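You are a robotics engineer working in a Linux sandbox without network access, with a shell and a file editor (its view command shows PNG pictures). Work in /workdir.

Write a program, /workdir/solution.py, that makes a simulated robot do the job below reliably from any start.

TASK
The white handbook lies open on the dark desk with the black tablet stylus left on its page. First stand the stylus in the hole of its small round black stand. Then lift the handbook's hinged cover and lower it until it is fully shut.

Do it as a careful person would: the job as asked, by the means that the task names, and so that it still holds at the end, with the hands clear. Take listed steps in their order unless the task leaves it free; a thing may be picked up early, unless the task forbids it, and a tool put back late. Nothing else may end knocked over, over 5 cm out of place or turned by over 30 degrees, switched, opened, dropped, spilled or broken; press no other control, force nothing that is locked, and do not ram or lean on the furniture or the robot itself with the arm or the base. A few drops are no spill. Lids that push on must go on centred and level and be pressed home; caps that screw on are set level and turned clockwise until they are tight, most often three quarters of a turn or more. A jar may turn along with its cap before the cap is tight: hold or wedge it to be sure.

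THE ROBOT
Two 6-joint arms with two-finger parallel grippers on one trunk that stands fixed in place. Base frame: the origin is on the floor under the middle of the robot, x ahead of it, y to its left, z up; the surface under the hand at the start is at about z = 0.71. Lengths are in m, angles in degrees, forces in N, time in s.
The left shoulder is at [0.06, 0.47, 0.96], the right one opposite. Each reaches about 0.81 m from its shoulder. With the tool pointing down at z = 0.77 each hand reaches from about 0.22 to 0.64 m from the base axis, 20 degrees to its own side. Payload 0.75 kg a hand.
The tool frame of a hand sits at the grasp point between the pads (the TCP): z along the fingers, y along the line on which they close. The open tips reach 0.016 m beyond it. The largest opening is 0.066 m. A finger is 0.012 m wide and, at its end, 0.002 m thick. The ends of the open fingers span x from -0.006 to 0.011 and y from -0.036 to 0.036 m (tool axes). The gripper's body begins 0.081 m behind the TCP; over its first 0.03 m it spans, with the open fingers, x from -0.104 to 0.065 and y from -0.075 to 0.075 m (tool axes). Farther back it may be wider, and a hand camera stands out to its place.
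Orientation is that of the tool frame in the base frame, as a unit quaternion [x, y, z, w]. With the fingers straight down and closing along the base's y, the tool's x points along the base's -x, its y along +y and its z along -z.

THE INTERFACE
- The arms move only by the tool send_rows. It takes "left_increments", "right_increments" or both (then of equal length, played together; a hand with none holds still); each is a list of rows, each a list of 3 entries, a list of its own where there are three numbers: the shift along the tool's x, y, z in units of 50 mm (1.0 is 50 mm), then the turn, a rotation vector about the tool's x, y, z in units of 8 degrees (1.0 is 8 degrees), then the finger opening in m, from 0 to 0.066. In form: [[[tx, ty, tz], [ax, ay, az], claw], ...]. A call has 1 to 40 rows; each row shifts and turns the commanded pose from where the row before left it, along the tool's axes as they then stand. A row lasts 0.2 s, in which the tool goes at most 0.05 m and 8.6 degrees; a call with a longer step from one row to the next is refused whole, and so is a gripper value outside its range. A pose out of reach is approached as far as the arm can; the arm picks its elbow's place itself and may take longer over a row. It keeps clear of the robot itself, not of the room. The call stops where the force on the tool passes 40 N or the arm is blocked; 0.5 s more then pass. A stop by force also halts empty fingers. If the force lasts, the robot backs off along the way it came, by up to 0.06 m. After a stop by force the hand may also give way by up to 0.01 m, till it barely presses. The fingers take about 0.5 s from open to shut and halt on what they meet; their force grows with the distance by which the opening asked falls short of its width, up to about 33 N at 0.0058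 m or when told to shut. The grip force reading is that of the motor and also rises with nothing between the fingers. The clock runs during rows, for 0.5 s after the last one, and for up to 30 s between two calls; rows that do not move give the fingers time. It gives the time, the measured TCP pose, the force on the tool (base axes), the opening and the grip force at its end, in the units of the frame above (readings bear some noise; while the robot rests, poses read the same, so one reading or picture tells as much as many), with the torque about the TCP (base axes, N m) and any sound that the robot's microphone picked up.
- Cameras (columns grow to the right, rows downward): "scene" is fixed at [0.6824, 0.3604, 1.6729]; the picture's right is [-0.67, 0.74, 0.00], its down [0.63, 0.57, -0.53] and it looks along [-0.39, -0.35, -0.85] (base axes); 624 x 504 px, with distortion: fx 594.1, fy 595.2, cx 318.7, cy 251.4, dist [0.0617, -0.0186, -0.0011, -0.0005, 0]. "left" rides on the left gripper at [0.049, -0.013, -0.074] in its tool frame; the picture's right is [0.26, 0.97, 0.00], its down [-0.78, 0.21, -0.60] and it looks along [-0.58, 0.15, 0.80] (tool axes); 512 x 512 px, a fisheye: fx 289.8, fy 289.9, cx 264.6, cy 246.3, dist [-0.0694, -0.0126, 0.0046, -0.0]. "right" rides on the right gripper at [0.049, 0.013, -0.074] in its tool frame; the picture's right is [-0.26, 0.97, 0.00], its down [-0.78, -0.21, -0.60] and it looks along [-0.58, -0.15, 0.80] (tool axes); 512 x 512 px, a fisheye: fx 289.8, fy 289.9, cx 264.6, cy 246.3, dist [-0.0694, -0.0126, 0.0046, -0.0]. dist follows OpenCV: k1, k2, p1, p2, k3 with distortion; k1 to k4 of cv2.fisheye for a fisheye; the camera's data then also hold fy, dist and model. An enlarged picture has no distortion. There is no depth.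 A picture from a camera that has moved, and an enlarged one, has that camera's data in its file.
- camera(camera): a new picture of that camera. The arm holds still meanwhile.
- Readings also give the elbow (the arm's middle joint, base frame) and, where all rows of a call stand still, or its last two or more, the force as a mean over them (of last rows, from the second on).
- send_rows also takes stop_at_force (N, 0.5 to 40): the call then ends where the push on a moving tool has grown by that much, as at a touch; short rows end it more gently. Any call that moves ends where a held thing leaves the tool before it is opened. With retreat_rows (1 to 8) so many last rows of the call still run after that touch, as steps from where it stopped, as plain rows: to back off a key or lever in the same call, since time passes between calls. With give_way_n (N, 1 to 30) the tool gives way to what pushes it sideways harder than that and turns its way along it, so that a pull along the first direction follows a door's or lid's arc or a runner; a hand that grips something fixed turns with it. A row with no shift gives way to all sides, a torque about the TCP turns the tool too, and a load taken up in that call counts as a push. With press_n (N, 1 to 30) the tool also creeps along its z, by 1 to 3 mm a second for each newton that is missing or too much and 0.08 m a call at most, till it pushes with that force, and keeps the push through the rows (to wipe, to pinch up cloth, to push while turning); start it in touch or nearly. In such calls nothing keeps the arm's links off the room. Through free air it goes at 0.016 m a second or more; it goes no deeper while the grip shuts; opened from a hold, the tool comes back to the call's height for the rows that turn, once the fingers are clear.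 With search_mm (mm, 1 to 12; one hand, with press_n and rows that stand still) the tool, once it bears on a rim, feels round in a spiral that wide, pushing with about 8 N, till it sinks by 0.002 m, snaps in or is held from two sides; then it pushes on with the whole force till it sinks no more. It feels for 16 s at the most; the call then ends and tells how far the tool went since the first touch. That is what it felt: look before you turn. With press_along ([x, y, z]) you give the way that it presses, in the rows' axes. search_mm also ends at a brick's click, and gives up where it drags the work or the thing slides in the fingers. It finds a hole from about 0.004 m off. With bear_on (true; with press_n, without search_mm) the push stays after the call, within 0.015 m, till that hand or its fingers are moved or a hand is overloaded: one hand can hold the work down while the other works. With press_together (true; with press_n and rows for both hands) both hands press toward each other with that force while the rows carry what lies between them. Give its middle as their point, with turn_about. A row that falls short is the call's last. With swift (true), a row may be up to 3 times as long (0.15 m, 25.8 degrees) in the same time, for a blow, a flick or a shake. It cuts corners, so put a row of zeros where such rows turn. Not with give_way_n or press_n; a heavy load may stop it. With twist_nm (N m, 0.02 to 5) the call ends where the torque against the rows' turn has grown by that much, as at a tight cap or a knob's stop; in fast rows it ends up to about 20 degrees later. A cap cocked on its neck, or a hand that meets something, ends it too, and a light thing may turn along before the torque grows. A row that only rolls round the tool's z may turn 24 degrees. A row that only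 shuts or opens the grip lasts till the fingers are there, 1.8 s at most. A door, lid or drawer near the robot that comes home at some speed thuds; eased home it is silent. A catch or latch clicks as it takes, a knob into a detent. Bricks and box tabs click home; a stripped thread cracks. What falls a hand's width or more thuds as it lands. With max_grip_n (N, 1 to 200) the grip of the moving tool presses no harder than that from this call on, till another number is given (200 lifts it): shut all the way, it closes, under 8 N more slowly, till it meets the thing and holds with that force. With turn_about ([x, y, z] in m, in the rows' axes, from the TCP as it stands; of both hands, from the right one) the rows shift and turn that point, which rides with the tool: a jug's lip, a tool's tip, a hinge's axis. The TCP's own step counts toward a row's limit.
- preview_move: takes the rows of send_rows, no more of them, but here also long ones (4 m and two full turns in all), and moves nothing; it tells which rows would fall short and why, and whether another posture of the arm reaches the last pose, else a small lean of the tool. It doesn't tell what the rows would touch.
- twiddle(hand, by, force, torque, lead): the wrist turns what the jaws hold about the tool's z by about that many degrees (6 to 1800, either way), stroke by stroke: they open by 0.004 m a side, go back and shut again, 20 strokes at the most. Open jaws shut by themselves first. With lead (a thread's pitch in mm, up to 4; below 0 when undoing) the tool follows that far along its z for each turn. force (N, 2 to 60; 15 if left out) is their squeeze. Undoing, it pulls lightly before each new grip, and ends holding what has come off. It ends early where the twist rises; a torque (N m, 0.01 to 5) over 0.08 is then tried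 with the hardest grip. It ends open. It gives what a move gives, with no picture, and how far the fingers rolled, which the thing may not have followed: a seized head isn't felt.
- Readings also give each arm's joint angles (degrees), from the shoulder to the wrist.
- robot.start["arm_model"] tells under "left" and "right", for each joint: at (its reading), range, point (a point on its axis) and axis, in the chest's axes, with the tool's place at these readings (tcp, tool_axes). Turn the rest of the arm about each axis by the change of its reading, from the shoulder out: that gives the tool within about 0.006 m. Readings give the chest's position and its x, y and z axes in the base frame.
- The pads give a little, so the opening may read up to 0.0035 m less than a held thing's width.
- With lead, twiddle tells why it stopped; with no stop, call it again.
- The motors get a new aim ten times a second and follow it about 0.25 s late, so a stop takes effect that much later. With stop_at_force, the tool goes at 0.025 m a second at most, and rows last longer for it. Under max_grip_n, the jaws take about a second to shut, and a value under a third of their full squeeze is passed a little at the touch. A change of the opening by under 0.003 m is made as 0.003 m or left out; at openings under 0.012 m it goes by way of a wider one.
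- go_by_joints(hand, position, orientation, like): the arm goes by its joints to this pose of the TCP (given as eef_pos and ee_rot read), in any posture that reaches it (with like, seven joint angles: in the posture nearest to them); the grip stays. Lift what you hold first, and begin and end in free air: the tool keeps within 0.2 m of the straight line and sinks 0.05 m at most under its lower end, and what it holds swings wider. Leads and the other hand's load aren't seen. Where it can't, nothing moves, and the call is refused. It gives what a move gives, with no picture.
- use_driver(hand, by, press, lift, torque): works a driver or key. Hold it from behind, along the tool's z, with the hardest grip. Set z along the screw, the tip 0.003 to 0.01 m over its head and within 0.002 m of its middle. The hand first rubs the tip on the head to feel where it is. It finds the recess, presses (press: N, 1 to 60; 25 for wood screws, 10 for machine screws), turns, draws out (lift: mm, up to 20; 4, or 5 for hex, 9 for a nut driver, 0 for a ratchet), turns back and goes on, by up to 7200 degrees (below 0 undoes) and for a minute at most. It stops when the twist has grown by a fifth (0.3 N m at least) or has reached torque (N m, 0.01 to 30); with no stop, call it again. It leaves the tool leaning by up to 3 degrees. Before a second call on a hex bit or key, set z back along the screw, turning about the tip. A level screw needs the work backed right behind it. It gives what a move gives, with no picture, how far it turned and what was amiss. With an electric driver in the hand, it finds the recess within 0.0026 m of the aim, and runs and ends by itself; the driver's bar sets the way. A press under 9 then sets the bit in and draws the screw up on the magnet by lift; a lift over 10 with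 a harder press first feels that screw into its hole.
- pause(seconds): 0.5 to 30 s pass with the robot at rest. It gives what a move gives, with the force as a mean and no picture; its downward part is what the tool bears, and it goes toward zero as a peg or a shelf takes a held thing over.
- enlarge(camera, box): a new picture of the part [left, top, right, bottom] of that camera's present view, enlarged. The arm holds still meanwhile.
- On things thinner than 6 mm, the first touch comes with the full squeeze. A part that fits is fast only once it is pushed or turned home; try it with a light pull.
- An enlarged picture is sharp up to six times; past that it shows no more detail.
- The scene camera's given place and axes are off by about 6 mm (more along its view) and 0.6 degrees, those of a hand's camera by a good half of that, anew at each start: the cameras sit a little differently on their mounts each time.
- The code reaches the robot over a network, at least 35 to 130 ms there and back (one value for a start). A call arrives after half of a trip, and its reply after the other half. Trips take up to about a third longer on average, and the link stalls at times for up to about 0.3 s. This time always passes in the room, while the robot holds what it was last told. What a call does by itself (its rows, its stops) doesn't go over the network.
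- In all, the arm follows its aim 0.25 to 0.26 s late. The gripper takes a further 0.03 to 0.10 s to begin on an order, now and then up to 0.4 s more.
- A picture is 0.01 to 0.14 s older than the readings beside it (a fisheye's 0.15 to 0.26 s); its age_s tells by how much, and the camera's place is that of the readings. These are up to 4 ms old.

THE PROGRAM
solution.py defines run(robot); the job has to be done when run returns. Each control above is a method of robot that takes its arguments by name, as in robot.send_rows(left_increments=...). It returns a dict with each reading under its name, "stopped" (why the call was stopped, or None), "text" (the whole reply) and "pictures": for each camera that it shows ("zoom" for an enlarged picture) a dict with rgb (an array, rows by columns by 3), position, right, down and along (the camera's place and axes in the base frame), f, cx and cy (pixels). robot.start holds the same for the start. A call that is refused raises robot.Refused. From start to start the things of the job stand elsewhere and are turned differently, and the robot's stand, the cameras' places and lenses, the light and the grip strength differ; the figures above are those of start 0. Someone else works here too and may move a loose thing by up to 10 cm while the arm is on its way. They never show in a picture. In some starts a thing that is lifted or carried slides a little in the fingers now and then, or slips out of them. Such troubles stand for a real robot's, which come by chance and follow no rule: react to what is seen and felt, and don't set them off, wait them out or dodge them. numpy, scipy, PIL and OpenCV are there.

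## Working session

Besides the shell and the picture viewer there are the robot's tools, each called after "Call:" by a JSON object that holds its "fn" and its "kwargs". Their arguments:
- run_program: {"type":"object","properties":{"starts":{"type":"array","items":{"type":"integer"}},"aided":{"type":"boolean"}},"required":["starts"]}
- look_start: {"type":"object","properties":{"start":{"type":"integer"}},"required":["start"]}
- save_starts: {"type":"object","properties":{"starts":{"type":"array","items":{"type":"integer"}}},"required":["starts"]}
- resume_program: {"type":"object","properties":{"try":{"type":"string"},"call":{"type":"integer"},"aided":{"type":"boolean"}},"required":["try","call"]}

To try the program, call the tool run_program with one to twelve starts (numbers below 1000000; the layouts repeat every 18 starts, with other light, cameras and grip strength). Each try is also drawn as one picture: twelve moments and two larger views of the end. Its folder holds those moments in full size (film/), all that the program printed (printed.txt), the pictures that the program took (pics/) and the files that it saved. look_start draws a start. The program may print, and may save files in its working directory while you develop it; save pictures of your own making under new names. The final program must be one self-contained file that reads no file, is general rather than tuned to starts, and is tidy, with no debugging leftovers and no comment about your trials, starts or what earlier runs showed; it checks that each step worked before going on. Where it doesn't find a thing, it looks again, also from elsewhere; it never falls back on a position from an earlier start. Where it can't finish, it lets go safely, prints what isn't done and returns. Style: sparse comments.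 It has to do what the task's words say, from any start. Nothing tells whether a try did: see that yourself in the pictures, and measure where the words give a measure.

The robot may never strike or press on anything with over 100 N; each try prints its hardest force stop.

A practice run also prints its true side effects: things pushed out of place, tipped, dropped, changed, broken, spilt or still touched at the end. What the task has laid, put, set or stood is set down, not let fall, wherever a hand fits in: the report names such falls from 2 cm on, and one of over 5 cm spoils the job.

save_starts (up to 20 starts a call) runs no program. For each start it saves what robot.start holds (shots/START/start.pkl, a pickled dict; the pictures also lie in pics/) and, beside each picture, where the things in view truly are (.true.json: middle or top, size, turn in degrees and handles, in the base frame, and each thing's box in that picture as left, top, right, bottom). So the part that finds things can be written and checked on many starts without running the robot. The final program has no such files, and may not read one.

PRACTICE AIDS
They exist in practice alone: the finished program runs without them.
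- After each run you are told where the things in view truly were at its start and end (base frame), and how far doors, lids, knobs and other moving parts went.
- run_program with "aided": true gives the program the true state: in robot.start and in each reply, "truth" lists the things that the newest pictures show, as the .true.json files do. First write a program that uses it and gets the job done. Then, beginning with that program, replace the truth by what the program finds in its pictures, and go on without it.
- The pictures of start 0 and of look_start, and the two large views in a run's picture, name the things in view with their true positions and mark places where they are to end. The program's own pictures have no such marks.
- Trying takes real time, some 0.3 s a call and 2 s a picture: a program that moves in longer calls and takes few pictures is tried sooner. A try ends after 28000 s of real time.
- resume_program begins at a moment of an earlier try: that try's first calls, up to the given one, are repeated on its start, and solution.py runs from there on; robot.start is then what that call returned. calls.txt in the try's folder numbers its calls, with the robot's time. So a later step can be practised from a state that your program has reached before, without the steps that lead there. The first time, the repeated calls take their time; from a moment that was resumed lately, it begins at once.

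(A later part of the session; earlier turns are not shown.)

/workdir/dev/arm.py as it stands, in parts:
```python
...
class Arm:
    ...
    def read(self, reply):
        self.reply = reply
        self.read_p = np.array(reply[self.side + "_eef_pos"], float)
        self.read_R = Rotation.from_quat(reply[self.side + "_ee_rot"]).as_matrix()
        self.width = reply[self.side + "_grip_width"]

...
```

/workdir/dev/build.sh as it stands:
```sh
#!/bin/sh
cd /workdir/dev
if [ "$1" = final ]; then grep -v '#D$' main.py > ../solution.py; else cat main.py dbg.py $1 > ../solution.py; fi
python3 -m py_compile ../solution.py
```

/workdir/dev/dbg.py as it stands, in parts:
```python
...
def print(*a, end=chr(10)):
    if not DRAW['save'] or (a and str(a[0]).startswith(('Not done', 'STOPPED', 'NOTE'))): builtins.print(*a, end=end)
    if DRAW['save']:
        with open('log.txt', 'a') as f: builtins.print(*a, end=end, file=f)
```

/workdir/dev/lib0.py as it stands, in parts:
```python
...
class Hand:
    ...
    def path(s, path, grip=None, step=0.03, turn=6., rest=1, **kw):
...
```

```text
truly, at the end (base frame, m): stylus middle [0.467, -0.206, 0.79], turned -167.0 degrees; pen stand middle [0.465, -0.2, 0.723], turned -152.0 degrees; handbook cover middle [0.39, -0.001, 0.725], turned to -0.0 degrees (shut 0.0, open 170.0); felt cleaning block middle [0.56, 0.2, 0.726], turned -78.0 degrees; test button middle [0.582, 0.335, 0.746], slid to -0.0 (shut 0.0, open 0.002); low a piano key middle [0.587, -0.23, 0.734], turned to -0.0 degrees (shut 0.0, open 4.0); low g piano key middle [0.584, -0.208, 0.734], turned to -0.0 degrees (shut 0.0, open 4.0); low b piano key middle [0.595, -0.252, 0.734], turned to -0.0 degrees (shut 0.0, open 4.0); handbook middle [0.39, 0.0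, 0.717], turned -90.0 degrees; low f piano key middle [0.585, -0.185, 0.734], turned to -0.0 degrees (shut 0.0, open 4.0); high c piano key middle [0.598, -0.27, 0.734], turned to -0.0 degrees (shut 0.0, open 4.0); high d piano key middle [0.596, -0.293, 0.734], turned to -0.0 degrees (shut 0.0, open 4.0); low e piano key middle [0.583, -0.167, 0.734], turned to -0.0 degrees (shut 0.0, open 4.0); low d piano key middle [0.575, -0.145, 0.734], turned to -0.0 degrees (shut 0.0, open 4.0); low g sharp piano key middle [0.61, -0.215, 0.739], turned to -0.0 degrees (shut 0.0, open 4.0); low a sharp piano key middle [0.613, -0.237, 0.739], turned to -0.0 degrees (shut 0.0, open 4.0)
truly, parts that move: handbook cover turns from 0 (shut) to 170 (open) degrees: 170 at the start, -0 to 170 on the way, -0 at the end; low d piano key turns from 0 (shut) to 4 (open) degrees: -0 at the start, -0 to -0 on the way, -0 at the end; low c piano key turns from 0 (shut) to 4 (open) degrees: -0 at the start, -0 to -0 on the way, -0 at the end; low e piano key turns from 0 (shut) to 4 (open) degrees: -0 at the start, -0 to -0 on the way, -0 at the end; low f piano key turns from 0 (shut) to 4 (open) degrees: -0 at the start, -0 to -0 on the way, -0 at the end; low c sharp piano key turns from 0 (shut) to 4 (open) degrees: -0 at the start, -0 to -0 on the way, -0 at the end; low g piano key turns from 0 (shut) to 4 (open) degrees: -0 at the start, -0 to -0 on the way, -0 at the end; low d sharp piano key turns from 0 (shut) to 4 (open) degrees: -0 at the start, -0 to -0 on the way, -0 at the end

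start 5002: the program ran to its end; ended at 261 s after 196 calls; force stops 0; side effects: none; picture: runs/034_start5002/film.png
truly, at the start (base frame, m): stylus middle [0.344, -0.038, 0.73], turned -90.0 degrees; pen stand middle [0.431, -0.332, 0.723], turned -155.0 degrees; handbook cover middle [0.39, 0.219, 0.744], turned to 170.0 degrees (shut 0.0, open 170.0); handbook middle [0.39, 0.0, 0.717], turned -90.0 degrees; low g piano key middle [0.584, -0.208, 0.734], turned to -0.0 degrees (shut 0.0, open 4.0); low d piano key middle [0.575, -0.145, 0.734], turned to -0.0 degrees (shut 0.0, open 4.0); low f piano key middle [0.585, -0.185, 0.734], turned to -0.0 degrees (shut 0.0, open 4.0); low e piano key middle [0.583, -0.167, 0.734], turned to -0.0 degrees (shut 0.0, open 4.0); low a piano key middle [0.587, -0.23, 0.734], turned to -0.0 degrees (shut 0.0, open 4.0); low c piano key middle [0.576, -0.122, 0.734], turned to -0.0 degrees (shut 0.0, open 4.0); low b piano key middle [0.595, -0.252, 0.734], turned to -0.0 degrees (shut 0.0, open 4.0); low f sharp piano key middle [0.607, -0.194, 0.739], turned to -0.0 degrees (shut 0.0, open 4.0); low d sharp piano key middle [0.601, -0.152, 0.739], turned to -0.0 degrees (shut 0.0, open 4.0); low g sharp piano key middle [0.61, -0.215, 0.739], turned to -0.0 degrees (shut 0.0, open 4.0); low c sharp piano key middle [0.598, -0.131, 0.739], turned to -0.0 degrees (shut 0.0, open 4.0); high c piano key middle [0.598, -0.27, 0.734], turned to -0.0 degrees (shut 0.0, open 4.0)
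truly, at the end (base frame, m): stylus middle [0.43, -0.335, 0.79], turned 178.0 degrees; pen stand middle [0.43, -0.332, 0.723], turned -155.0 degrees; handbook cover middle [0.39, -0.002, 0.725], turned to -0.0 degrees (shut 0.0, open 170.0); felt cleaning block middle [0.56, 0.2, 0.726], turned -78.0 degrees; test button middle [0.582, 0.335, 0.746], slid to -0.0 (shut 0.0, open 0.002); low g piano key middle [0.584, -0.208, 0.734], turned to -0.0 degrees (shut 0.0, open 4.0); low a piano key middle [0.587, -0.23, 0.734], turned to -0.0 degrees (shut 0.0, open 4.0); low f piano key middle [0.585, -0.185, 0.734], turned to -0.0 degrees (shut 0.0, open 4.0); low b piano key middle [0.595, -0.252, 0.734], turned to -0.0 degrees (shut 0.0, open 4.0); low e piano key middle [0.583, -0.167, 0.734], turned to -0.0 degrees (shut 0.0, open 4.0); low d piano key middle [0.575, -0.145, 0.734], turned to -0.0 degrees (shut 0.0, open 4.0); high c piano key middle [0.598, -0.27, 0.734], turned to -0.0 degrees (shut 0.0, open 4.0); high d piano key middle [0.596, -0.293, 0.734], turned to -0.0 degrees (shut 0.0, open 4.0); handbook middle [0.39, -0.001, 0.717], turned -90.0 degrees; low g sharp piano key middle [0.61, -0.215, 0.739], turned to -0.0 degrees (shut 0.0, open 4.0); low f sharp piano key middle [0.607, -0.194, 0.739], turned to -0.0 degrees (shut 0.0, open 4.0)
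truly, parts that move: handbook cover turns from 0 (shut) to 170 (open) degrees: 170 at the start, -0 to 170 on the way, -0 at the end; low g piano key turns from 0 (shut) to 4 (open) degrees: -0 at the start, -0 to -0 on the way, -0 at the end; low d piano key turns from 0 (shut) to 4 (open) degrees: -0 at the start, -0 to -0 on the way, -0 at the end; low f piano key turns from 0 (shut) to 4 (open) degrees: -0 at the start, -0 to -0 on the way, -0 at the end; low e piano key turns from 0 (shut) to 4 (open) degrees: -0 at the start, -0 to -0 on the way, -0 at the end; low a piano key turns from 0 (shut) to 4 (open) degrees: -0 at the start, -0 to -0 on the way, -0 at the end; low c piano key turns from 0 (shut) to 4 (open) degrees: -0 at the start, -0 to -0 on the way, -0 at the end; low b piano key turns from 0 (shut) to 4 (open) degrees: -0 at the start, -0 to -0 on the way, -0 at the end

start 6003: the program ran to its end; ended at 273 s after 209 calls; force stops 0; side effects: none; picture: runs/034_start6003/film.png
truly, at the start (base frame, m): stylus middle [0.294, -0.038, 0.73], turned -90.0 degrees; pen stand middle [0.243, -0.171, 0.723], turned -89.0 degrees; handbook cover middle [0.34, 0.219, 0.744], turned to 170.0 degrees (shut 0.0, open 170.0); handbook middle [0.34, 0.0, 0.717], turned -90.0 degrees; low c piano key middle [0.526, -0.122, 0.734], turned to -0.0 degrees (shut 0.0, open 4.0); low d piano key middle [0.525, -0.145, 0.734], turned to -0.0 degrees (shut 0.0, open 4.0); low e piano key middle [0.533, -0.167, 0.734], turned to -0.0 degrees (shut 0.0, open 4.0); low c sharp piano key middle [0.548, -0.131, 0.739], turned to -0.0 degrees (shut 0.0, open 4.0); low d sharp piano key middle [0.551, -0.152, 0.739], turned to -0.0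 degrees (shut 0.0, open 4.0); low f piano key middle [0.535, -0.185, 0.734], turned to -0.0 degrees (shut 0.0, open 4.0); low g piano key middle [0.534, -0.208, 0.734], turned to -0.0 degrees (shut 0.0, open 4.0); low f sharp piano key middle [0.557, -0.194, 0.739], turned to -0.0 degrees (shut 0.0, open 4.0); low a piano key middle [0.537, -0.23, 0.734], turned to -0.0 degrees (shut 0.0, open 4.0); low g sharp piano key middle [0.56, -0.215, 0.739], turned to -0.0 degrees (shut 0.0, open 4.0); low b piano key middle [0.545, -0.252, 0.734], turned to -0.0 degrees (shut 0.0, open 4.0); low a sharp piano key middle [0.563, -0.237, 0.739], turned to -0.0 degrees (shut 0.0, open 4.0)
truly, at the end (base frame, m): stylus middle [0.243, -0.168, 0.79], turned -109.0 degrees; pen stand middle [0.242, -0.171, 0.723], turned -89.0 degrees; handbook cover middle [0.34, -0.001, 0.725], turned to -0.0 degrees (shut 0.0, open 170.0); felt cleaning block middle [0.51, 0.2, 0.726], turned -78.0 degrees; test button middle [0.532, 0.335, 0.746], slid to -0.0 (shut 0.0, open 0.002); low a piano key middle [0.537, -0.23, 0.734], turned to -0.0 degrees (shut 0.0, open 4.0); low g piano key middle [0.534, -0.208, 0.734], turned to -0.0 degrees (shut 0.0, open 4.0); low b piano key middle [0.545, -0.252, 0.734], turned to -0.0 degrees (shut 0.0, open 4.0); high d piano key middle [0.546, -0.293, 0.734], turned to -0.0 degrees (shut 0.0, open 4.0); high c piano key middle [0.548, -0.27, 0.734], turned to -0.0 degrees (shut 0.0, open 4.0); low f piano key middle [0.535, -0.185, 0.734], turned to -0.0 degrees (shut 0.0, open 4.0); high e piano key middle [0.554, -0.315, 0.734], turned to -0.0 degrees (shut 0.0, open 4.0); low a sharp piano key middle [0.563, -0.237, 0.739], turned to -0.0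 degrees (shut 0.0, open 4.0); low g sharp piano key middle [0.56, -0.215, 0.739], turned to -0.0 degrees (shut 0.0, open 4.0); high c sharp piano key middle [0.57, -0.279, 0.739], turned to -0.0 degrees (shut 0.0, open 4.0); low e piano key middle [0.533, -0.167, 0.734], turned to -0.0 degrees (shut 0.0, open 4.0)
truly, parts that move: handbook cover turns from 0 (shut) to 170 (open) degrees: 170 at the start, -0 to 170 on the way, -0 at the end; low c piano key turns from 0 (shut) to 4 (open) degrees: -0 at the start, -0 to -0 on the way, -0 at the end; low d piano key turns from 0 (shut) to 4 (open) degrees: -0 at the start, -0 to -0 on the way, -0 at the end; low e piano key turns from 0 (shut) to 4 (open) degrees: -0 at the start, -0 to -0 on the way, -0 at the end; low c sharp piano key turns from 0 (shut) to 4 (open) degrees: -0 at the start, -0 to -0 on the way, -0 at the end; low d sharp piano key turns from 0 (shut) to 4 (open) degrees: -0 at the start, -0 to -0 on the way, -0 at the end; low f piano key turns from 0 (shut) to 4 (open) degrees: -0 at the start, -0 to -0 on the way, -0 at the end; low g piano key turns from 0 (shut) to 4 (open) degrees: -0 at the start, -0 to -0 on the way, -0 at the end

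start 7004: the program ran to its end; ended at 268 s after 200 calls; force stops 0; side effects: none; picture: runs/034_start7004/film.png
truly, at the start (base frame, m): stylus middle [0.344, -0.038, 0.73], turned -90.0 degrees; pen stand middle [0.49, -0.245, 0.723], turned -159.0 degrees; handbook cover middle [0.39, 0.219, 0.744], turned to 170.0 degrees (shut 0.0, open 170.0); handbook middle [0.39, 0.0, 0.717], turned -90.0 degrees; felt cleaning block middle [0.56, 0.2, 0.726], turned -78.0 degrees; low d piano key middle [0.575, -0.145, 0.734], turned to -0.0 degrees (shut 0.0, open 4.0); low c piano key middle [0.576, -0.122, 0.734], turned to -0.0 degrees (shut 0.0, open 4.0); low e piano key middle [0.583, -0.167, 0.734], turned to -0.0 degrees (shut 0.0, open 4.0); low f piano key middle [0.585, -0.185, 0.734], turned to -0.0 degrees (shut 0.0, open 4.0); low g piano key middle [0.584, -0.208, 0.734], turned to -0.0 degrees (shut 0.0, open 4.0); low c sharp piano key middle [0.598, -0.131, 0.739], turned to -0.0 degrees (shut 0.0, open 4.0); low d sharp piano key middle [0.601, -0.152, 0.739], turned to -0.0 degrees (shut 0.0, open 4.0); low a piano key middle [0.587, -0.23, 0.734], turned to -0.0 degrees (shut 0.0, open 4.0); low f sharp piano key middle [0.607, -0.194, 0.739], turned to -0.0 degrees (shut 0.0, open 4.0); low b piano key middle [0.595, -0.252, 0.734], turned to -0.0 degrees (shut 0.0, open 4.0); low g sharp piano key middle [0.61, -0.215, 0.739], turned to -0.0 degrees (shut 0.0, open 4.0)
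truly, at the end (base frame, m): stylus middle [0.487, -0.249, 0.79], turned -170.0 degrees; pen stand middle [0.49, -0.244, 0.723], turned -159.0 degrees; handbook cover middle [0.39, -0.002, 0.725], turned to -0.0 degrees (shut 0.0, open 170.0); felt cleaning block middle [0.56, 0.2, 0.726], turned -78.0 degrees; handbook middle [0.39, -0.001, 0.717], turned -90.0 degrees; low a piano key middle [0.587, -0.23, 0.734], turned to -0.0 degrees (shut 0.0, open 4.0); low g piano key middle [0.584, -0.208, 0.734], turned to -0.0 degrees (shut 0.0, open 4.0); low b piano key middle [0.595, -0.252, 0.734], turned to -0.0 degrees (shut 0.0, open 4.0); low f piano key middle [0.585, -0.185, 0.734], turned to -0.0 degrees (shut 0.0, open 4.0); high c piano key middle [0.598, -0.27, 0.734], turned to -0.0 degrees (shut 0.0, open 4.0); low e piano key middle [0.583, -0.167, 0.734], turned to -0.0 degrees (shut 0.0, open 4.0); high d piano key middle [0.596, -0.293, 0.734], turned to -0.0 degrees (shut 0.0, open 4.0); low d piano key middle [0.575, -0.145, 0.734], turned to -0.0 degrees (shut 0.0, open 4.0); low g sharp piano key middle [0.61, -0.215, 0.739], turned to -0.0 degrees (shut 0.0, open 4.0); low a sharp piano key middle [0.613, -0.237, 0.739], turned to -0.0 degrees (shut 0.0, open 4.0); low f sharp piano key middle [0.607, -0.194, 0.739], turned to -0.0 degrees (shut 0.0, open 4.0)
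truly, parts that move: handbook cover turns from 0 (shut) to 170 (open) degrees: 170 at the start, -0 to 170 on the way, -0 at the end; low d piano key turns from 0 (shut) to 4 (open) degrees: -0 at the start, -0 to -0 on the way, -0 at the end; low c piano key turns from 0 (shut) to 4 (open) degrees: -0 at the start, -0 to -0 on the way, -0 at the end; low e piano key turns from 0 (shut) to 4 (open) degrees: -0 at the start, -0 to -0 on the way, -0 at the end; low f piano key turns from 0 (shut) to 4 (open) degrees: -0 at the start, -0 to -0 on the way, -0 at the end; low g piano key turns from 0 (shut) to 4 (open) degrees: -0 at the start, -0 to -0 on the way, -0 at the end; low c sharp piano key turns from 0 (shut) to 4 (open) degrees: -0 at the start, -0 to -0 on the way, -0 at the end; low d sharp piano key turns from 0 (shut) to 4 (open) degrees: -0 at the start, -0 to -0 on the way, -0 at the end

start 8005: the program ran to its end; ended at 264 s after 199 calls; force stops 0; side effects: none; picture: runs/034_start8005/film.png
truly, at the start (base frame, m): stylus middle [0.344, 0.012, 0.73], turned -90.0 degrees; pen stand middle [0.293, -0.149, 0.723], turned -121.0 degrees; handbook cover middle [0.39, 0.269, 0.744], turned to 170.0 degrees (shut 0.0, open 170.0); handbook middle [0.39, 0.05, 0.717], turned -90.0 degrees; felt cleaning block middle [0.56, 0.25, 0.726], turned -78.0 degrees; test button middle [0.582, 0.385, 0.746], slid to -0.0 (shut 0.0, open 0.002); cord tester middle [0.6, 0.385, 0.726], turned -90.0 degrees; low c piano key middle [0.576, -0.072, 0.734], turned to -0.0 degrees (shut 0.0, open 4.0); low d piano key middle [0.575, -0.095, 0.734], turned to -0.0 degrees (shut 0.0, open 4.0)
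truly, at the end (base frame, m): stylus middle [0.292, -0.152, 0.79], turned -155.0 degrees; pen stand middle [0.29, -0.148, 0.723], turned -121.0 degrees; handbook cover middle [0.39, 0.049, 0.725], turned to -0.0 degrees (shut 0.0, open 170.0); handbook middle [0.39, 0.05, 0.717], turned -90.0 degrees; felt cleaning block middle [0.56, 0.25, 0.726], turned -78.0 degrees; test button middle [0.582, 0.385, 0.746], slid to -0.0 (shut 0.0, open 0.002); high d piano key middle [0.596, -0.243, 0.734], turned to -0.0 degrees (shut 0.0, open 4.0); low a piano key middle [0.587, -0.18, 0.734], turned to -0.0 degrees (shut 0.0, open 4.0); high c piano key middle [0.598, -0.22, 0.734], turned to -0.0 degrees (shut 0.0, open 4.0); low b piano key middle [0.595, -0.202, 0.734], turned to -0.0 degrees (shut 0.0, open 4.0); low g piano key middle [0.584, -0.158, 0.734], turned to -0.0 degrees (shut 0.0, open 4.0); high e piano key middle [0.604, -0.265, 0.734], turned to -0.0 degrees (shut 0.0, open 4.0); high f piano key middle [0.607, -0.283, 0.734], turned to -0.0 degrees (shut 0.0, open 4.0); high g piano key middle [0.605, -0.307, 0.734], turned to -0.0 degrees (shut 0.0, open 4.0); low f piano key middle [0.585, -0.135, 0.734], turned to -0.0 degrees (shut 0.0, open 4.0); high c sharp piano key middle [0.62, -0.229, 0.739], turned to -0.0 degrees (shut 0.0, open 4.0)
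truly, parts that move: handbook cover turns from 0 (shut) to 170 (open) degrees: 170 at the start, -0 to 170 on the way, -0 at the end; test button slides from 0 (shut) to 2 (open) mm: -0 at the start, -0 to -0 on the way, -0 at the end; low c piano key turns from 0 (shut) to 4 (open) degrees: -0 at the start, -0 to -0 on the way, -0 at the end; low d piano key turns from 0 (shut) to 4 (open) degrees: -0 at the start, -0 to -0 on the way, -0 at the end; ctrl key slides from 0 (shut) to 2 (open) mm: -0 at the start, -0 to -0 on the way, -0 at the end; fn key slides from 0 (shut) to 2 (open) mm: -0 at the start, -0 to -0 on the way, -0 at the end; shift key slides from 0 (shut) to 2 (open) mm: -0 at the start, -0 to -0 on the way, -0 at the end; caps key slides from 0 (shut) to 2 (open) mm: -0 at the start, -0 to -0 on the way, -0 at the end

start 9009: the program ran to its end; ended at 314 s after 251 calls; force stops 0; side effects: none; picture: runs/034_start9009/film.png
truly, at the start (base frame, m): stylus middle [0.294, -0.038, 0.73], turned -90.0 degrees; pen stand middle [0.243, -0.171, 0.723], turned -89.0 degrees; handbook cover middle [0.34, 0.219, 0.744], turned to 170.0 degrees (shut 0.0, open 170.0); handbook middle [0.34, 0.0, 0.717], turned -90.0 degrees; felt cleaning block middle [0.51, 0.2, 0.726], turned -78.0 degrees; test button middle [0.532, 0.335, 0.746], slid to -0.0 (shut 0.0, open 0.002); low c piano key middle [0.526, -0.122, 0.734], turned to -0.0 degrees (shut 0.0, open 4.0); low d piano key middle [0.525, -0.145, 0.734], turned to -0.0 degrees (shut 0.0, open 4.0)
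truly, at the end (base frame, m): stylus middle [0.244, -0.175, 0.79], turned -143.0 degrees; pen stand middle [0.242, -0.17, 0.723], turned -89.0 degrees; handbook cover middle [0.34, -0.002, 0.725], turned to -0.0 degrees (shut 0.0, open 170.0); test button middle [0.532, 0.335, 0.746], slid to -0.0 (shut 0.0, open 0.002); felt cleaning block middle [0.51, 0.2, 0.726], turned -78.0 degrees; low a piano key middle [0.537, -0.23, 0.734], turned to -0.0 degrees (shut 0.0, open 4.0); low g piano key middle [0.534, -0.208, 0.734], turned to -0.0 degrees (shut 0.0, open 4.0); low b piano key middle [0.545, -0.252, 0.734], turned to -0.0 degrees (shut 0.0, open 4.0); high c piano key middle [0.548, -0.27, 0.734], turned to -0.0 degrees (shut 0.0, open 4.0); low f piano key middle [0.535, -0.185, 0.734], turned to -0.0 degrees (shut 0.0, open 4.0); high d piano key middle [0.546, -0.293, 0.734], turned to -0.0 degrees (shut 0.0, open 4.0); low e piano key middle [0.533, -0.167, 0.734], turned to -0.0 degrees (shut 0.0, open 4.0); low d piano key middle [0.525, -0.145, 0.734], turned to -0.0 degrees (shut 0.0, open 4.0); low g sharp piano key middle [0.56, -0.215, 0.739], turned to -0.0 degrees (shut 0.0, open 4.0); low a sharp piano key middle [0.563, -0.237, 0.739], turned to -0.0 degrees (shut 0.0, open 4.0); low f sharp piano key middle [0.557, -0.194, 0.739], turned to -0.0 degrees (shut 0.0, open 4.0)
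truly, parts that move: handbook cover turns from 0 (shut) to 170 (open) degrees: 170 at the start, -0 to 170 on the way, -0 at the end; test button slides from 0 (shut) to 2 (open) mm: -0 at the start, -0 to -0 on the way, -0 at the end; low c piano key turns from 0 (shut) to 4 (open) degrees: -0 at the start, -0 to -0 on the way, -0 at the end; low d piano key turns from 0 (shut) to 4 (open) degrees: -0 at the start, -0 to -0 on the way, -0 at the end; ctrl key slides from 0 (shut) to 2 (open) mm: -0 at the start, -0 to -0 on the way, -0 at the end; shift key slides from 0 (shut) to 2 (open) mm: -0 at the start, -0 to -0 on the way, -0 at the end; caps key slides from 0 (shut) to 2 (open) mm: -0 at the start, -0 to -0 on the way, -0 at the end; low c sharp piano key turns from 0 (shut) to 4 (open) degrees: -0 at the start, -0 to -0 on the way, -0 at the end
```

```bash
cd /workdir; python3 - <<'EOF'
import glob,cv2,numpy as np,os
runs=sorted(glob.glob('runs/033_*')+glob.glob('runs/034_*'))
ims=[]
for r in runs:
    f=sorted(glob.glob(r+'/film/*'))[-1]; im=cv2.imread(f); im=(255*(im/255.)**0.7).astype(np.uint8); im=cv2.resize(im,(320,258))
    cv2.putText(im,r.split('start')[1],(4,16),0,0.55,(0,255,0),1); ims.append(im)
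    pr=open(r+'/printed.txt').read().strip() if os.path.exists(r+'/printed.txt') else ''
    seq=''.join({'scene':'S','left':'l','right':'r','zoom':'z'}[os.path.basename(p)[4:-4]] for p in sorted(glob.glob(r+'/pics/*.png'))[3:])
    print(r[5:],seq,pr)
cv2.imwrite('/tmp/ends.jpg',np.vstack([np.hstack(ims[i:i+6]) for i in range(0,24,6)]))
ims=[cv2.imread(r+'/film.png')[:600] for r in ('runs/034_start312','runs/033_start310','runs/034_start9009')]
cv2.imwrite('/tmp/long.jpg',(255*(np.vstack(ims)/255.)**0.7).astype(np.uint8))
EOF
```

```text
033_start300 SllrrSSzSzrrrrrSzlzSzlzlzSzllzSllllrrrrlSSSzllz 
033_start301 SllrrSSzSzrrSSzSzrrrrrSzlzSzlzlzSzllzSllllrrrrlSSSzllz 
033_start302 SllrrSSzSzrrrrrSzlzSzlzlzSzllzSllllrrrrlSSSzllz 
033_start303 SllrrSSzSzrrrrrSzlzSzlzlzSzllzSllllrrrrlSSSzllz 
033_start304 SllrrSSzSzrrSSzSzrrrrrSzlzSzlzlzSzllzSllllrrrrlSSSzllz 
033_start305 SllrrSSzSzrrrrSSzSzrrrrrSzlzSzlzlzSzllzSllllrrrrlSSllSzllz 
033_start306 SllrrSSzSzrrrrrSzlzSzlzlzSzllzSllllrrrrlSSSzllz 
033_start307 SllrrSSzSzrrrrrSzlzSzlzlzSzllzSllllrrrrlSSSzllz 
033_start308 SllrrrrSSzSzrrSSzSzrrrrrSzlzSzlzlzSzllzSllllrrrrlSSSzllz 
033_start309 SllrrSSzSzrrSSzSzrrrrrSzlzSzlzlzSzllzSllllrrrrlSSSzllz 
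033_start310 SllrrSSzSzrrrrSSzSzrrrrrSzlzSzlzlzSzllzSllllrrrrlSSSzllz 
033_start311 SllrrrSSzSzrrrrrSzlzlzSzlzlzlzSzllzSllllrrrrlSSllSzllz 
034_start312 SllrrSSzSzrrrrSzllzllzllzllzllzSzSSzSzrrrrrSzlzSzlzlzSzllzSllllrrrrlSSSzllz 
034_start313 SllrrSSzSzzzzzzrrzrrrrrSzlzlzlzSzlzlzSzllzllzSllllrrrrlSSllSzllzllz 
034_start314 SllrrSSzSzrrrrrSzlzSzlzlzSzllzSllllrrrrlSSSzllz 
034_start315 SllrrSSzSzrrrrrSzlzSzlzlzSzllzSllllrrrrlSSllSzllz 
034_start316 SllrrSSzSzrrrrrSzlzlzSzlzlzlzSzlzzzzSzzzzSzllzSllllrrrrlSSSzllz 
034_start317 SllrrSSzSzrrrrrSzlzlzlzSzlzlzlzlzSzllzllzSllllrrrrlSSllSzllzllz 
034_start4001 SllrrSSzSzrrrrrSzlzSzlzlzSzllzSllllrrrrlSSSzllz 
034_start5002 SllrrSSzSzrrrrrSzlzSzlzlzSzllzSllllrrrrlSSSzllz 
034_start6003 SllrrSSzSzrrrrrSzlzlzSzlzSzlzSzlzlzSzllzllzSllllrrrrlSSSzllzllz 
034_start7004 SllrrSSzSzrrSSzSzrrrrrSzlzlzSzlzlzSzllzSllllrrrrlSSSzllz 
034_start8005 SllrrSSzSzrrrrrSzlzlzSzlzlzlzSzllzSllllrrrrlSSllSzllz 
034_start9009 SllrrSSzzzzllzSzrrrrrSzlzlzlzlzSzzzzllzzzzllzrSzlzlzSzlzlzlzSzllzllzllzSllllrrrrlSSllSzllzllz 
```

View /tmp/ends.jpg

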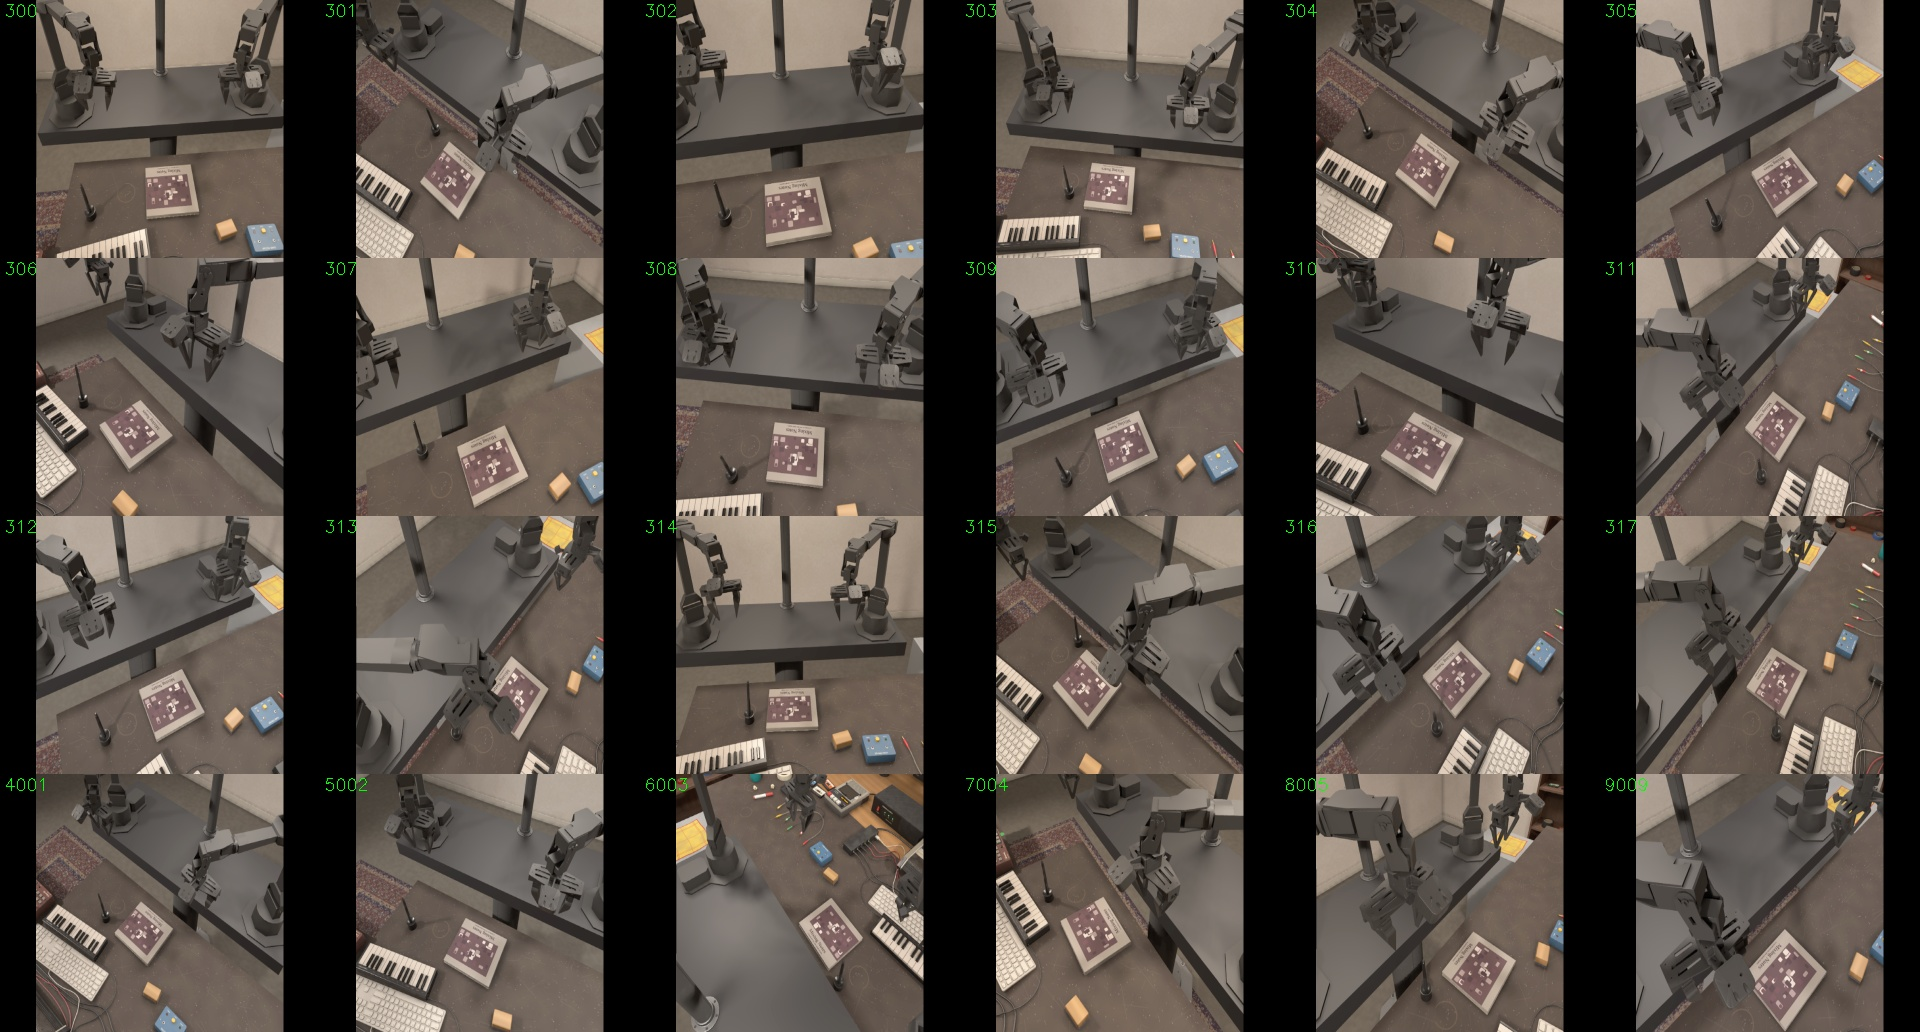

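View /tmp/long.jpg

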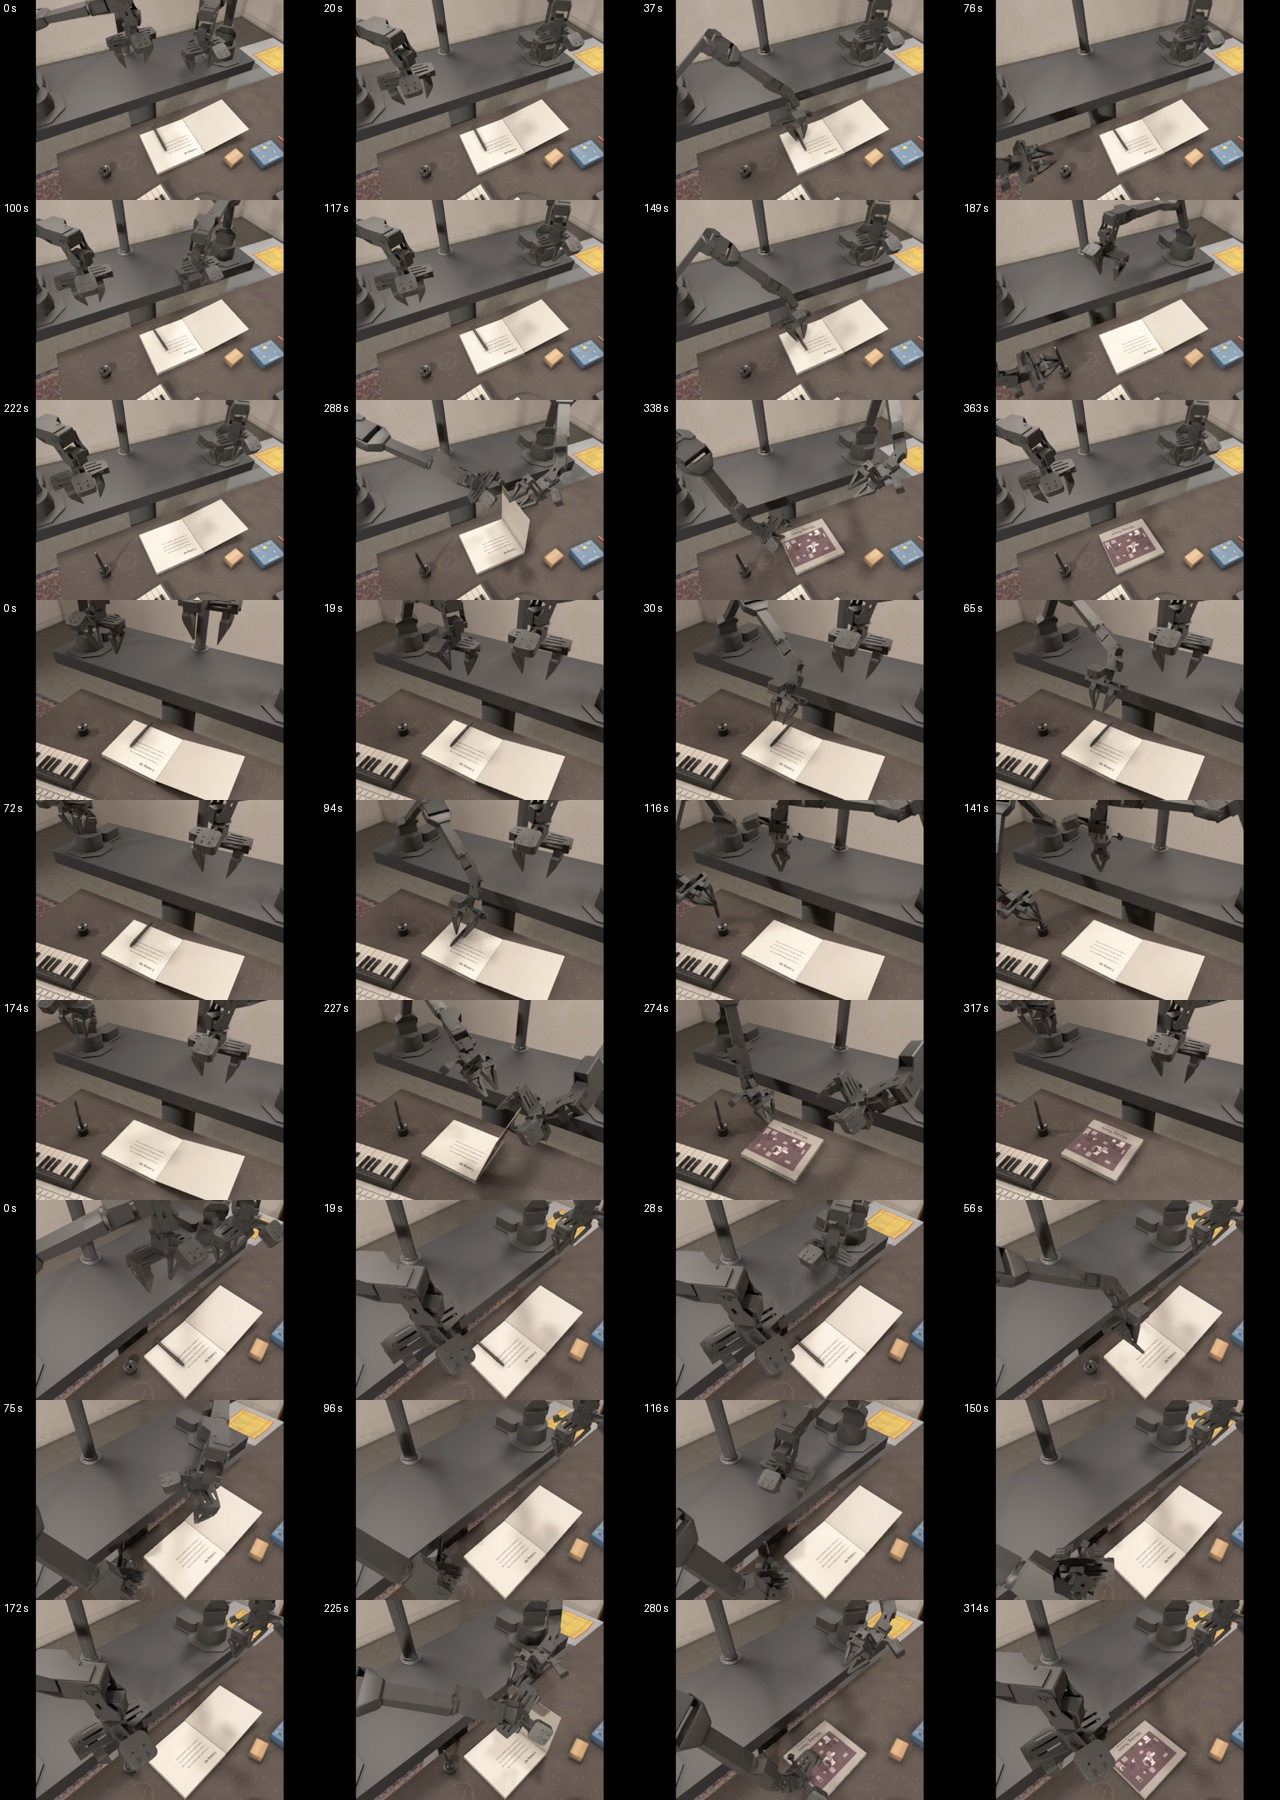

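```bash
cd /workdir; sh dev/build.sh
```

```text
(no output)
```

Call:
{"fn": "run_program", "kwargs": {"starts": [305,310,312], "aided": true}}

```text
start 305: the program ran to its end; ended at 272 s after 202 calls; force stops 0; side effects: none; picture: runs/035_start305/film.png
truly, at the start (base frame, m): stylus middle [0.344, 0.012, 0.73], turned -90.0 degrees; pen stand middle [0.381, -0.272, 0.723], turned 160.0 degrees; handbook cover middle [0.39, 0.269, 0.744], turned to 170.0 degrees (shut 0.0, open 170.0); handbook middle [0.39, 0.05, 0.717], turned -90.0 degrees; felt cleaning block middle [0.56, 0.25, 0.726], turned -78.0 degrees
truly, at the end (base frame, m): stylus middle [0.383, -0.278, 0.79], turned -172.0 degrees; pen stand middle [0.381, -0.272, 0.723], turned 159.0 degrees; handbook cover middle [0.39, 0.049, 0.725], turned to -0.0 degrees (shut 0.0, open 170.0); handbook middle [0.39, 0.05, 0.717], turned -90.0 degrees; felt cleaning block middle [0.56, 0.25, 0.726], turned -78.0 degrees; test button middle [0.582, 0.385, 0.746], slid to -0.0 (shut 0.0, open 0.002); low a piano key middle [0.587, -0.18, 0.734], turned to -0.0 degrees (shut 0.0, open 4.0); high d piano key middle [0.596, -0.243, 0.734], turned to -0.0 degrees (shut 0.0, open 4.0); low g piano key middle [0.584, -0.158, 0.734], turned to -0.0 degrees (shut 0.0, open 4.0); low b piano key middle [0.595, -0.202, 0.734], turned to -0.0 degrees (shut 0.0, open 4.0); high c piano key middle [0.598, -0.22, 0.734], turned to -0.0 degrees (shut 0.0, open 4.0); high e piano key middle [0.604, -0.265, 0.734], turned to -0.0 degrees (shut 0.0, open 4.0); low f piano key middle [0.585, -0.135, 0.734], turned to -0.0 degrees (shut 0.0, open 4.0); high f piano key middle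 [0.607, -0.283, 0.734], turned to -0.0 degrees (shut 0.0, open 4.0); low e piano key middle [0.583, -0.117, 0.734], turned to -0.0 degrees (shut 0.0, open 4.0); high g piano key middle [0.605, -0.307, 0.734], turned to -0.0 degrees (shut 0.0, open 4.0)
truly, parts that move: handbook cover turns from 0 (shut) to 170 (open) degrees: 170 at the start, -0 to 170 on the way, -0 at the end; test button slides from 0 (shut) to 2 (open) mm: -0 at the start, -0 to -0 on the way, -0 at the end; ctrl key slides from 0 (shut) to 2 (open) mm: -0 at the start, -0 to -0 on the way, -0 at the end; low c piano key turns from 0 (shut) to 4 (open) degrees: -0 at the start, -0 to -0 on the way, -0 at the end; fn key slides from 0 (shut) to 2 (open) mm: -0 at the start, -0 to -0 on the way, -0 at the end; shift key slides from 0 (shut) to 2 (open) mm: -0 at the start, -0 to -0 on the way, -0 at the end; low d piano key turns from 0 (shut) to 4 (open) degrees: -0 at the start, -0 to -0 on the way, -0 at the end; caps key slides from 0 (shut) to 2 (open) mm: -0 at the start, -0 to -0 on the way, -0 at the end

start 310: the program ran to its end; ended at 292 s after 204 calls; force stops 0; side effects: none; picture: runs/035_start310/film.png
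truly, at the start (base frame, m): stylus middle [0.344, 0.013, 0.73], turned -90.0 degrees; pen stand middle [0.435, -0.194, 0.723], turned -57.0 degrees; handbook cover middle [0.39, 0.269, 0.744], turned to 170.0 degrees (shut 0.0, open 170.0); handbook middle [0.39, 0.05, 0.717], turned -90.0 degrees; low d piano key middle [0.575, -0.095, 0.734], turned to -0.0 degrees (shut 0.0, open 4.0); low c piano key middle [0.576, -0.072, 0.734], turned to -0.0 degrees (shut 0.0, open 4.0); low e piano key middle [0.583, -0.117, 0.734], turned to -0.0 degrees (shut 0.0, open 4.0); low f piano key middle [0.585, -0.135, 0.734], turned to -0.0 degrees (shut 0.0, open 4.0); low g piano key middle [0.584, -0.158, 0.734], turned to -0.0 degrees (shut 0.0, open 4.0); low c sharp piano key middle [0.598, -0.081, 0.739], turned to -0.0 degrees (shut 0.0, open 4.0); low d sharp piano key middle [0.601, -0.102, 0.739], turned to -0.0 degrees (shut 0.0, open 4.0); low a piano key middle [0.587, -0.18, 0.734], turned to -0.0 degrees (shut 0.0, open 4.0); low f sharp piano key middle [0.607, -0.144, 0.739], turned to -0.0 degrees (shut 0.0, open 4.0); low b piano key middle [0.595, -0.201, 0.734], turned to -0.0 degrees (shut 0.0, open 4.0); low g sharp piano key middle [0.61, -0.165, 0.739], turned to -0.0 degrees (shut 0.0, open 4.0); low a sharp piano key middle [0.614, -0.186, 0.739], turned to -0.0 degrees (shut 0.0, open 4.0)
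truly, at the end (base frame, m): stylus middle [0.433, -0.201, 0.79], turned -166.0 degrees; pen stand middle [0.437, -0.195, 0.723], turned -58.0 degrees; handbook cover middle [0.39, 0.049, 0.725], turned to -0.0 degrees (shut 0.0, open 170.0); handbook middle [0.39, 0.05, 0.717], turned -90.0 degrees; felt cleaning block middle [0.56, 0.25, 0.726], turned -78.0 degrees; low a piano key middle [0.587, -0.18, 0.734], turned to -0.0 degrees (shut 0.0, open 4.0); low g piano key middle [0.584, -0.158, 0.734], turned to -0.0 degrees (shut 0.0, open 4.0); high d piano key middle [0.596, -0.243, 0.734], turned to -0.0 degrees (shut 0.0, open 4.0); low b piano key middle [0.595, -0.201, 0.734], turned to -0.0 degrees (shut 0.0, open 4.0); high c piano key middle [0.598, -0.22, 0.734], turned to -0.0 degrees (shut 0.0, open 4.0); low f piano key middle [0.585, -0.135, 0.734], turned to -0.0 degrees (shut 0.0, open 4.0); high e piano key middle [0.604, -0.265, 0.734], turned to -0.0 degrees (shut 0.0, open 4.0); low e piano key middle [0.583, -0.117, 0.734], turned to -0.0 degrees (shut 0.0, open 4.0); high f piano key middle [0.607, -0.283, 0.734], turned to -0.0 degrees (shut 0.0, open 4.0); low d piano key middle [0.575, -0.095, 0.734], turned to -0.0 degrees (shut 0.0, open 4.0); high g piano key middle [0.606, -0.307, 0.734], turned to -0.0 degrees (shut 0.0, open 4.0)
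truly, parts that move: handbook cover turns from 0 (shut) to 170 (open) degrees: 170 at the start, -0 to 170 on the way, -0 at the end; low d piano key turns from 0 (shut) to 4 (open) degrees: -0 at the start, -0 to -0 on the way, -0 at the end; low c piano key turns from 0 (shut) to 4 (open) degrees: -0 at the start, -0 to -0 on the way, -0 at the end; low e piano key turns from 0 (shut) to 4 (open) degrees: -0 at the start, -0 to -0 on the way, -0 at the end; low f piano key turns from 0 (shut) to 4 (open) degrees: -0 at the start, -0 to -0 on the way, -0 at the end; low g piano key turns from 0 (shut) to 4 (open) degrees: -0 at the start, -0 to -0 on the way, -0 at the end; low c sharp piano key turns from 0 (shut) to 4 (open) degrees: -0 at the start, -0 to -0 on the way, -0 at the end; low d sharp piano key turns from 0 (shut) to 4 (open) degrees: -0 at the start, -0 to -0 on the way, -0 at the end
NOTE 245.0 heard thud

start 312: the program ran to its end; ended at 278 s after 202 calls; force stops 0; side effects: none; picture: runs/035_start312/film.png
truly, at the start (base frame, m): stylus middle [0.344, -0.038, 0.73], turned -90.0 degrees; pen stand middle [0.398, -0.293, 0.723], turned 10.0 degrees; handbook cover middle [0.39, 0.219, 0.744], turned to 170.0 degrees (shut 0.0, open 170.0); handbook middle [0.39, 0.0, 0.717], turned -90.0 degrees; felt cleaning block middle [0.56, 0.2, 0.726], turned -78.0 degrees; test button middle [0.582, 0.335, 0.746], slid to -0.0 (shut 0.0, open 0.002)
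truly, at the end (base frame, m): stylus middle [0.393, -0.299, 0.79], turned -166.0 degrees; pen stand middle [0.397, -0.293, 0.723], turned 12.0 degrees; handbook cover middle [0.39, 0.004, 0.725], turned to -0.0 degrees (shut 0.0, open 170.0); felt cleaning block middle [0.56, 0.2, 0.726], turned -78.0 degrees; test button middle [0.582, 0.335, 0.746], slid to -0.0 (shut 0.0, open 0.002); handbook middle [0.39, 0.005, 0.717], turned -89.0 degrees; low g piano key middle [0.584, -0.208, 0.734], turned to -0.0 degrees (shut 0.0, open 4.0); low a piano key middle [0.587, -0.23, 0.734], turned to -0.0 degrees (shut 0.0, open 4.0); low f piano key middle [0.585, -0.185, 0.734], turned to -0.0 degrees (shut 0.0, open 4.0); low d piano key middle [0.575, -0.145, 0.734], turned to -0.0 degrees (shut 0.0, open 4.0); cord tester middle [0.6, 0.335, 0.726], turned -90.0 degrees; low e piano key middle [0.583, -0.167, 0.734], turned to -0.0 degrees (shut 0.0, open 4.0); low b piano key middle [0.595, -0.252, 0.734], turned to -0.0 degrees (shut 0.0, open 4.0); high c piano key middle [0.598, -0.27, 0.734], turned to -0.0 degrees (shut 0.0, open 4.0); high d piano key middle [0.596, -0.293, 0.734], turned to -0.0 degrees (shut 0.0, open 4.0); low c piano key middle [0.576, -0.122, 0.734], turned to -0.0 degrees (shut 0.0, open 4.0)
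truly, parts that move: handbook cover turns from 0 (shut) to 170 (open) degrees: 170 at the start, -0 to 170 on the way, -0 at the end; test button slides from 0 (shut) to 2 (open) mm: -0 at the start, -0 to -0 on the way, -0 at the end; ctrl key slides from 0 (shut) to 2 (open) mm: -0 at the start, -0 to -0 on the way, -0 at the end; low c piano key turns from 0 (shut) to 4 (open) degrees: -0 at the start, -0 to -0 on the way, -0 at the end; shift key slides from 0 (shut) to 2 (open) mm: -0 at the start, -0 to -0 on the way, -0 at the end; caps key slides from 0 (shut) to 2 (open) mm: -0 at the start, -0 to -0 on the way, -0 at the end; low d piano key turns from 0 (shut) to 4 (open) degrees: -0 at the start, -0 to -0 on the way, -0 at the end; low c sharp piano key turns from 0 (shut) to 4 (open) degrees: -0 at the start, -0 to -0 on the way, -0 at the end
NOTE 227.1 heard thud
```

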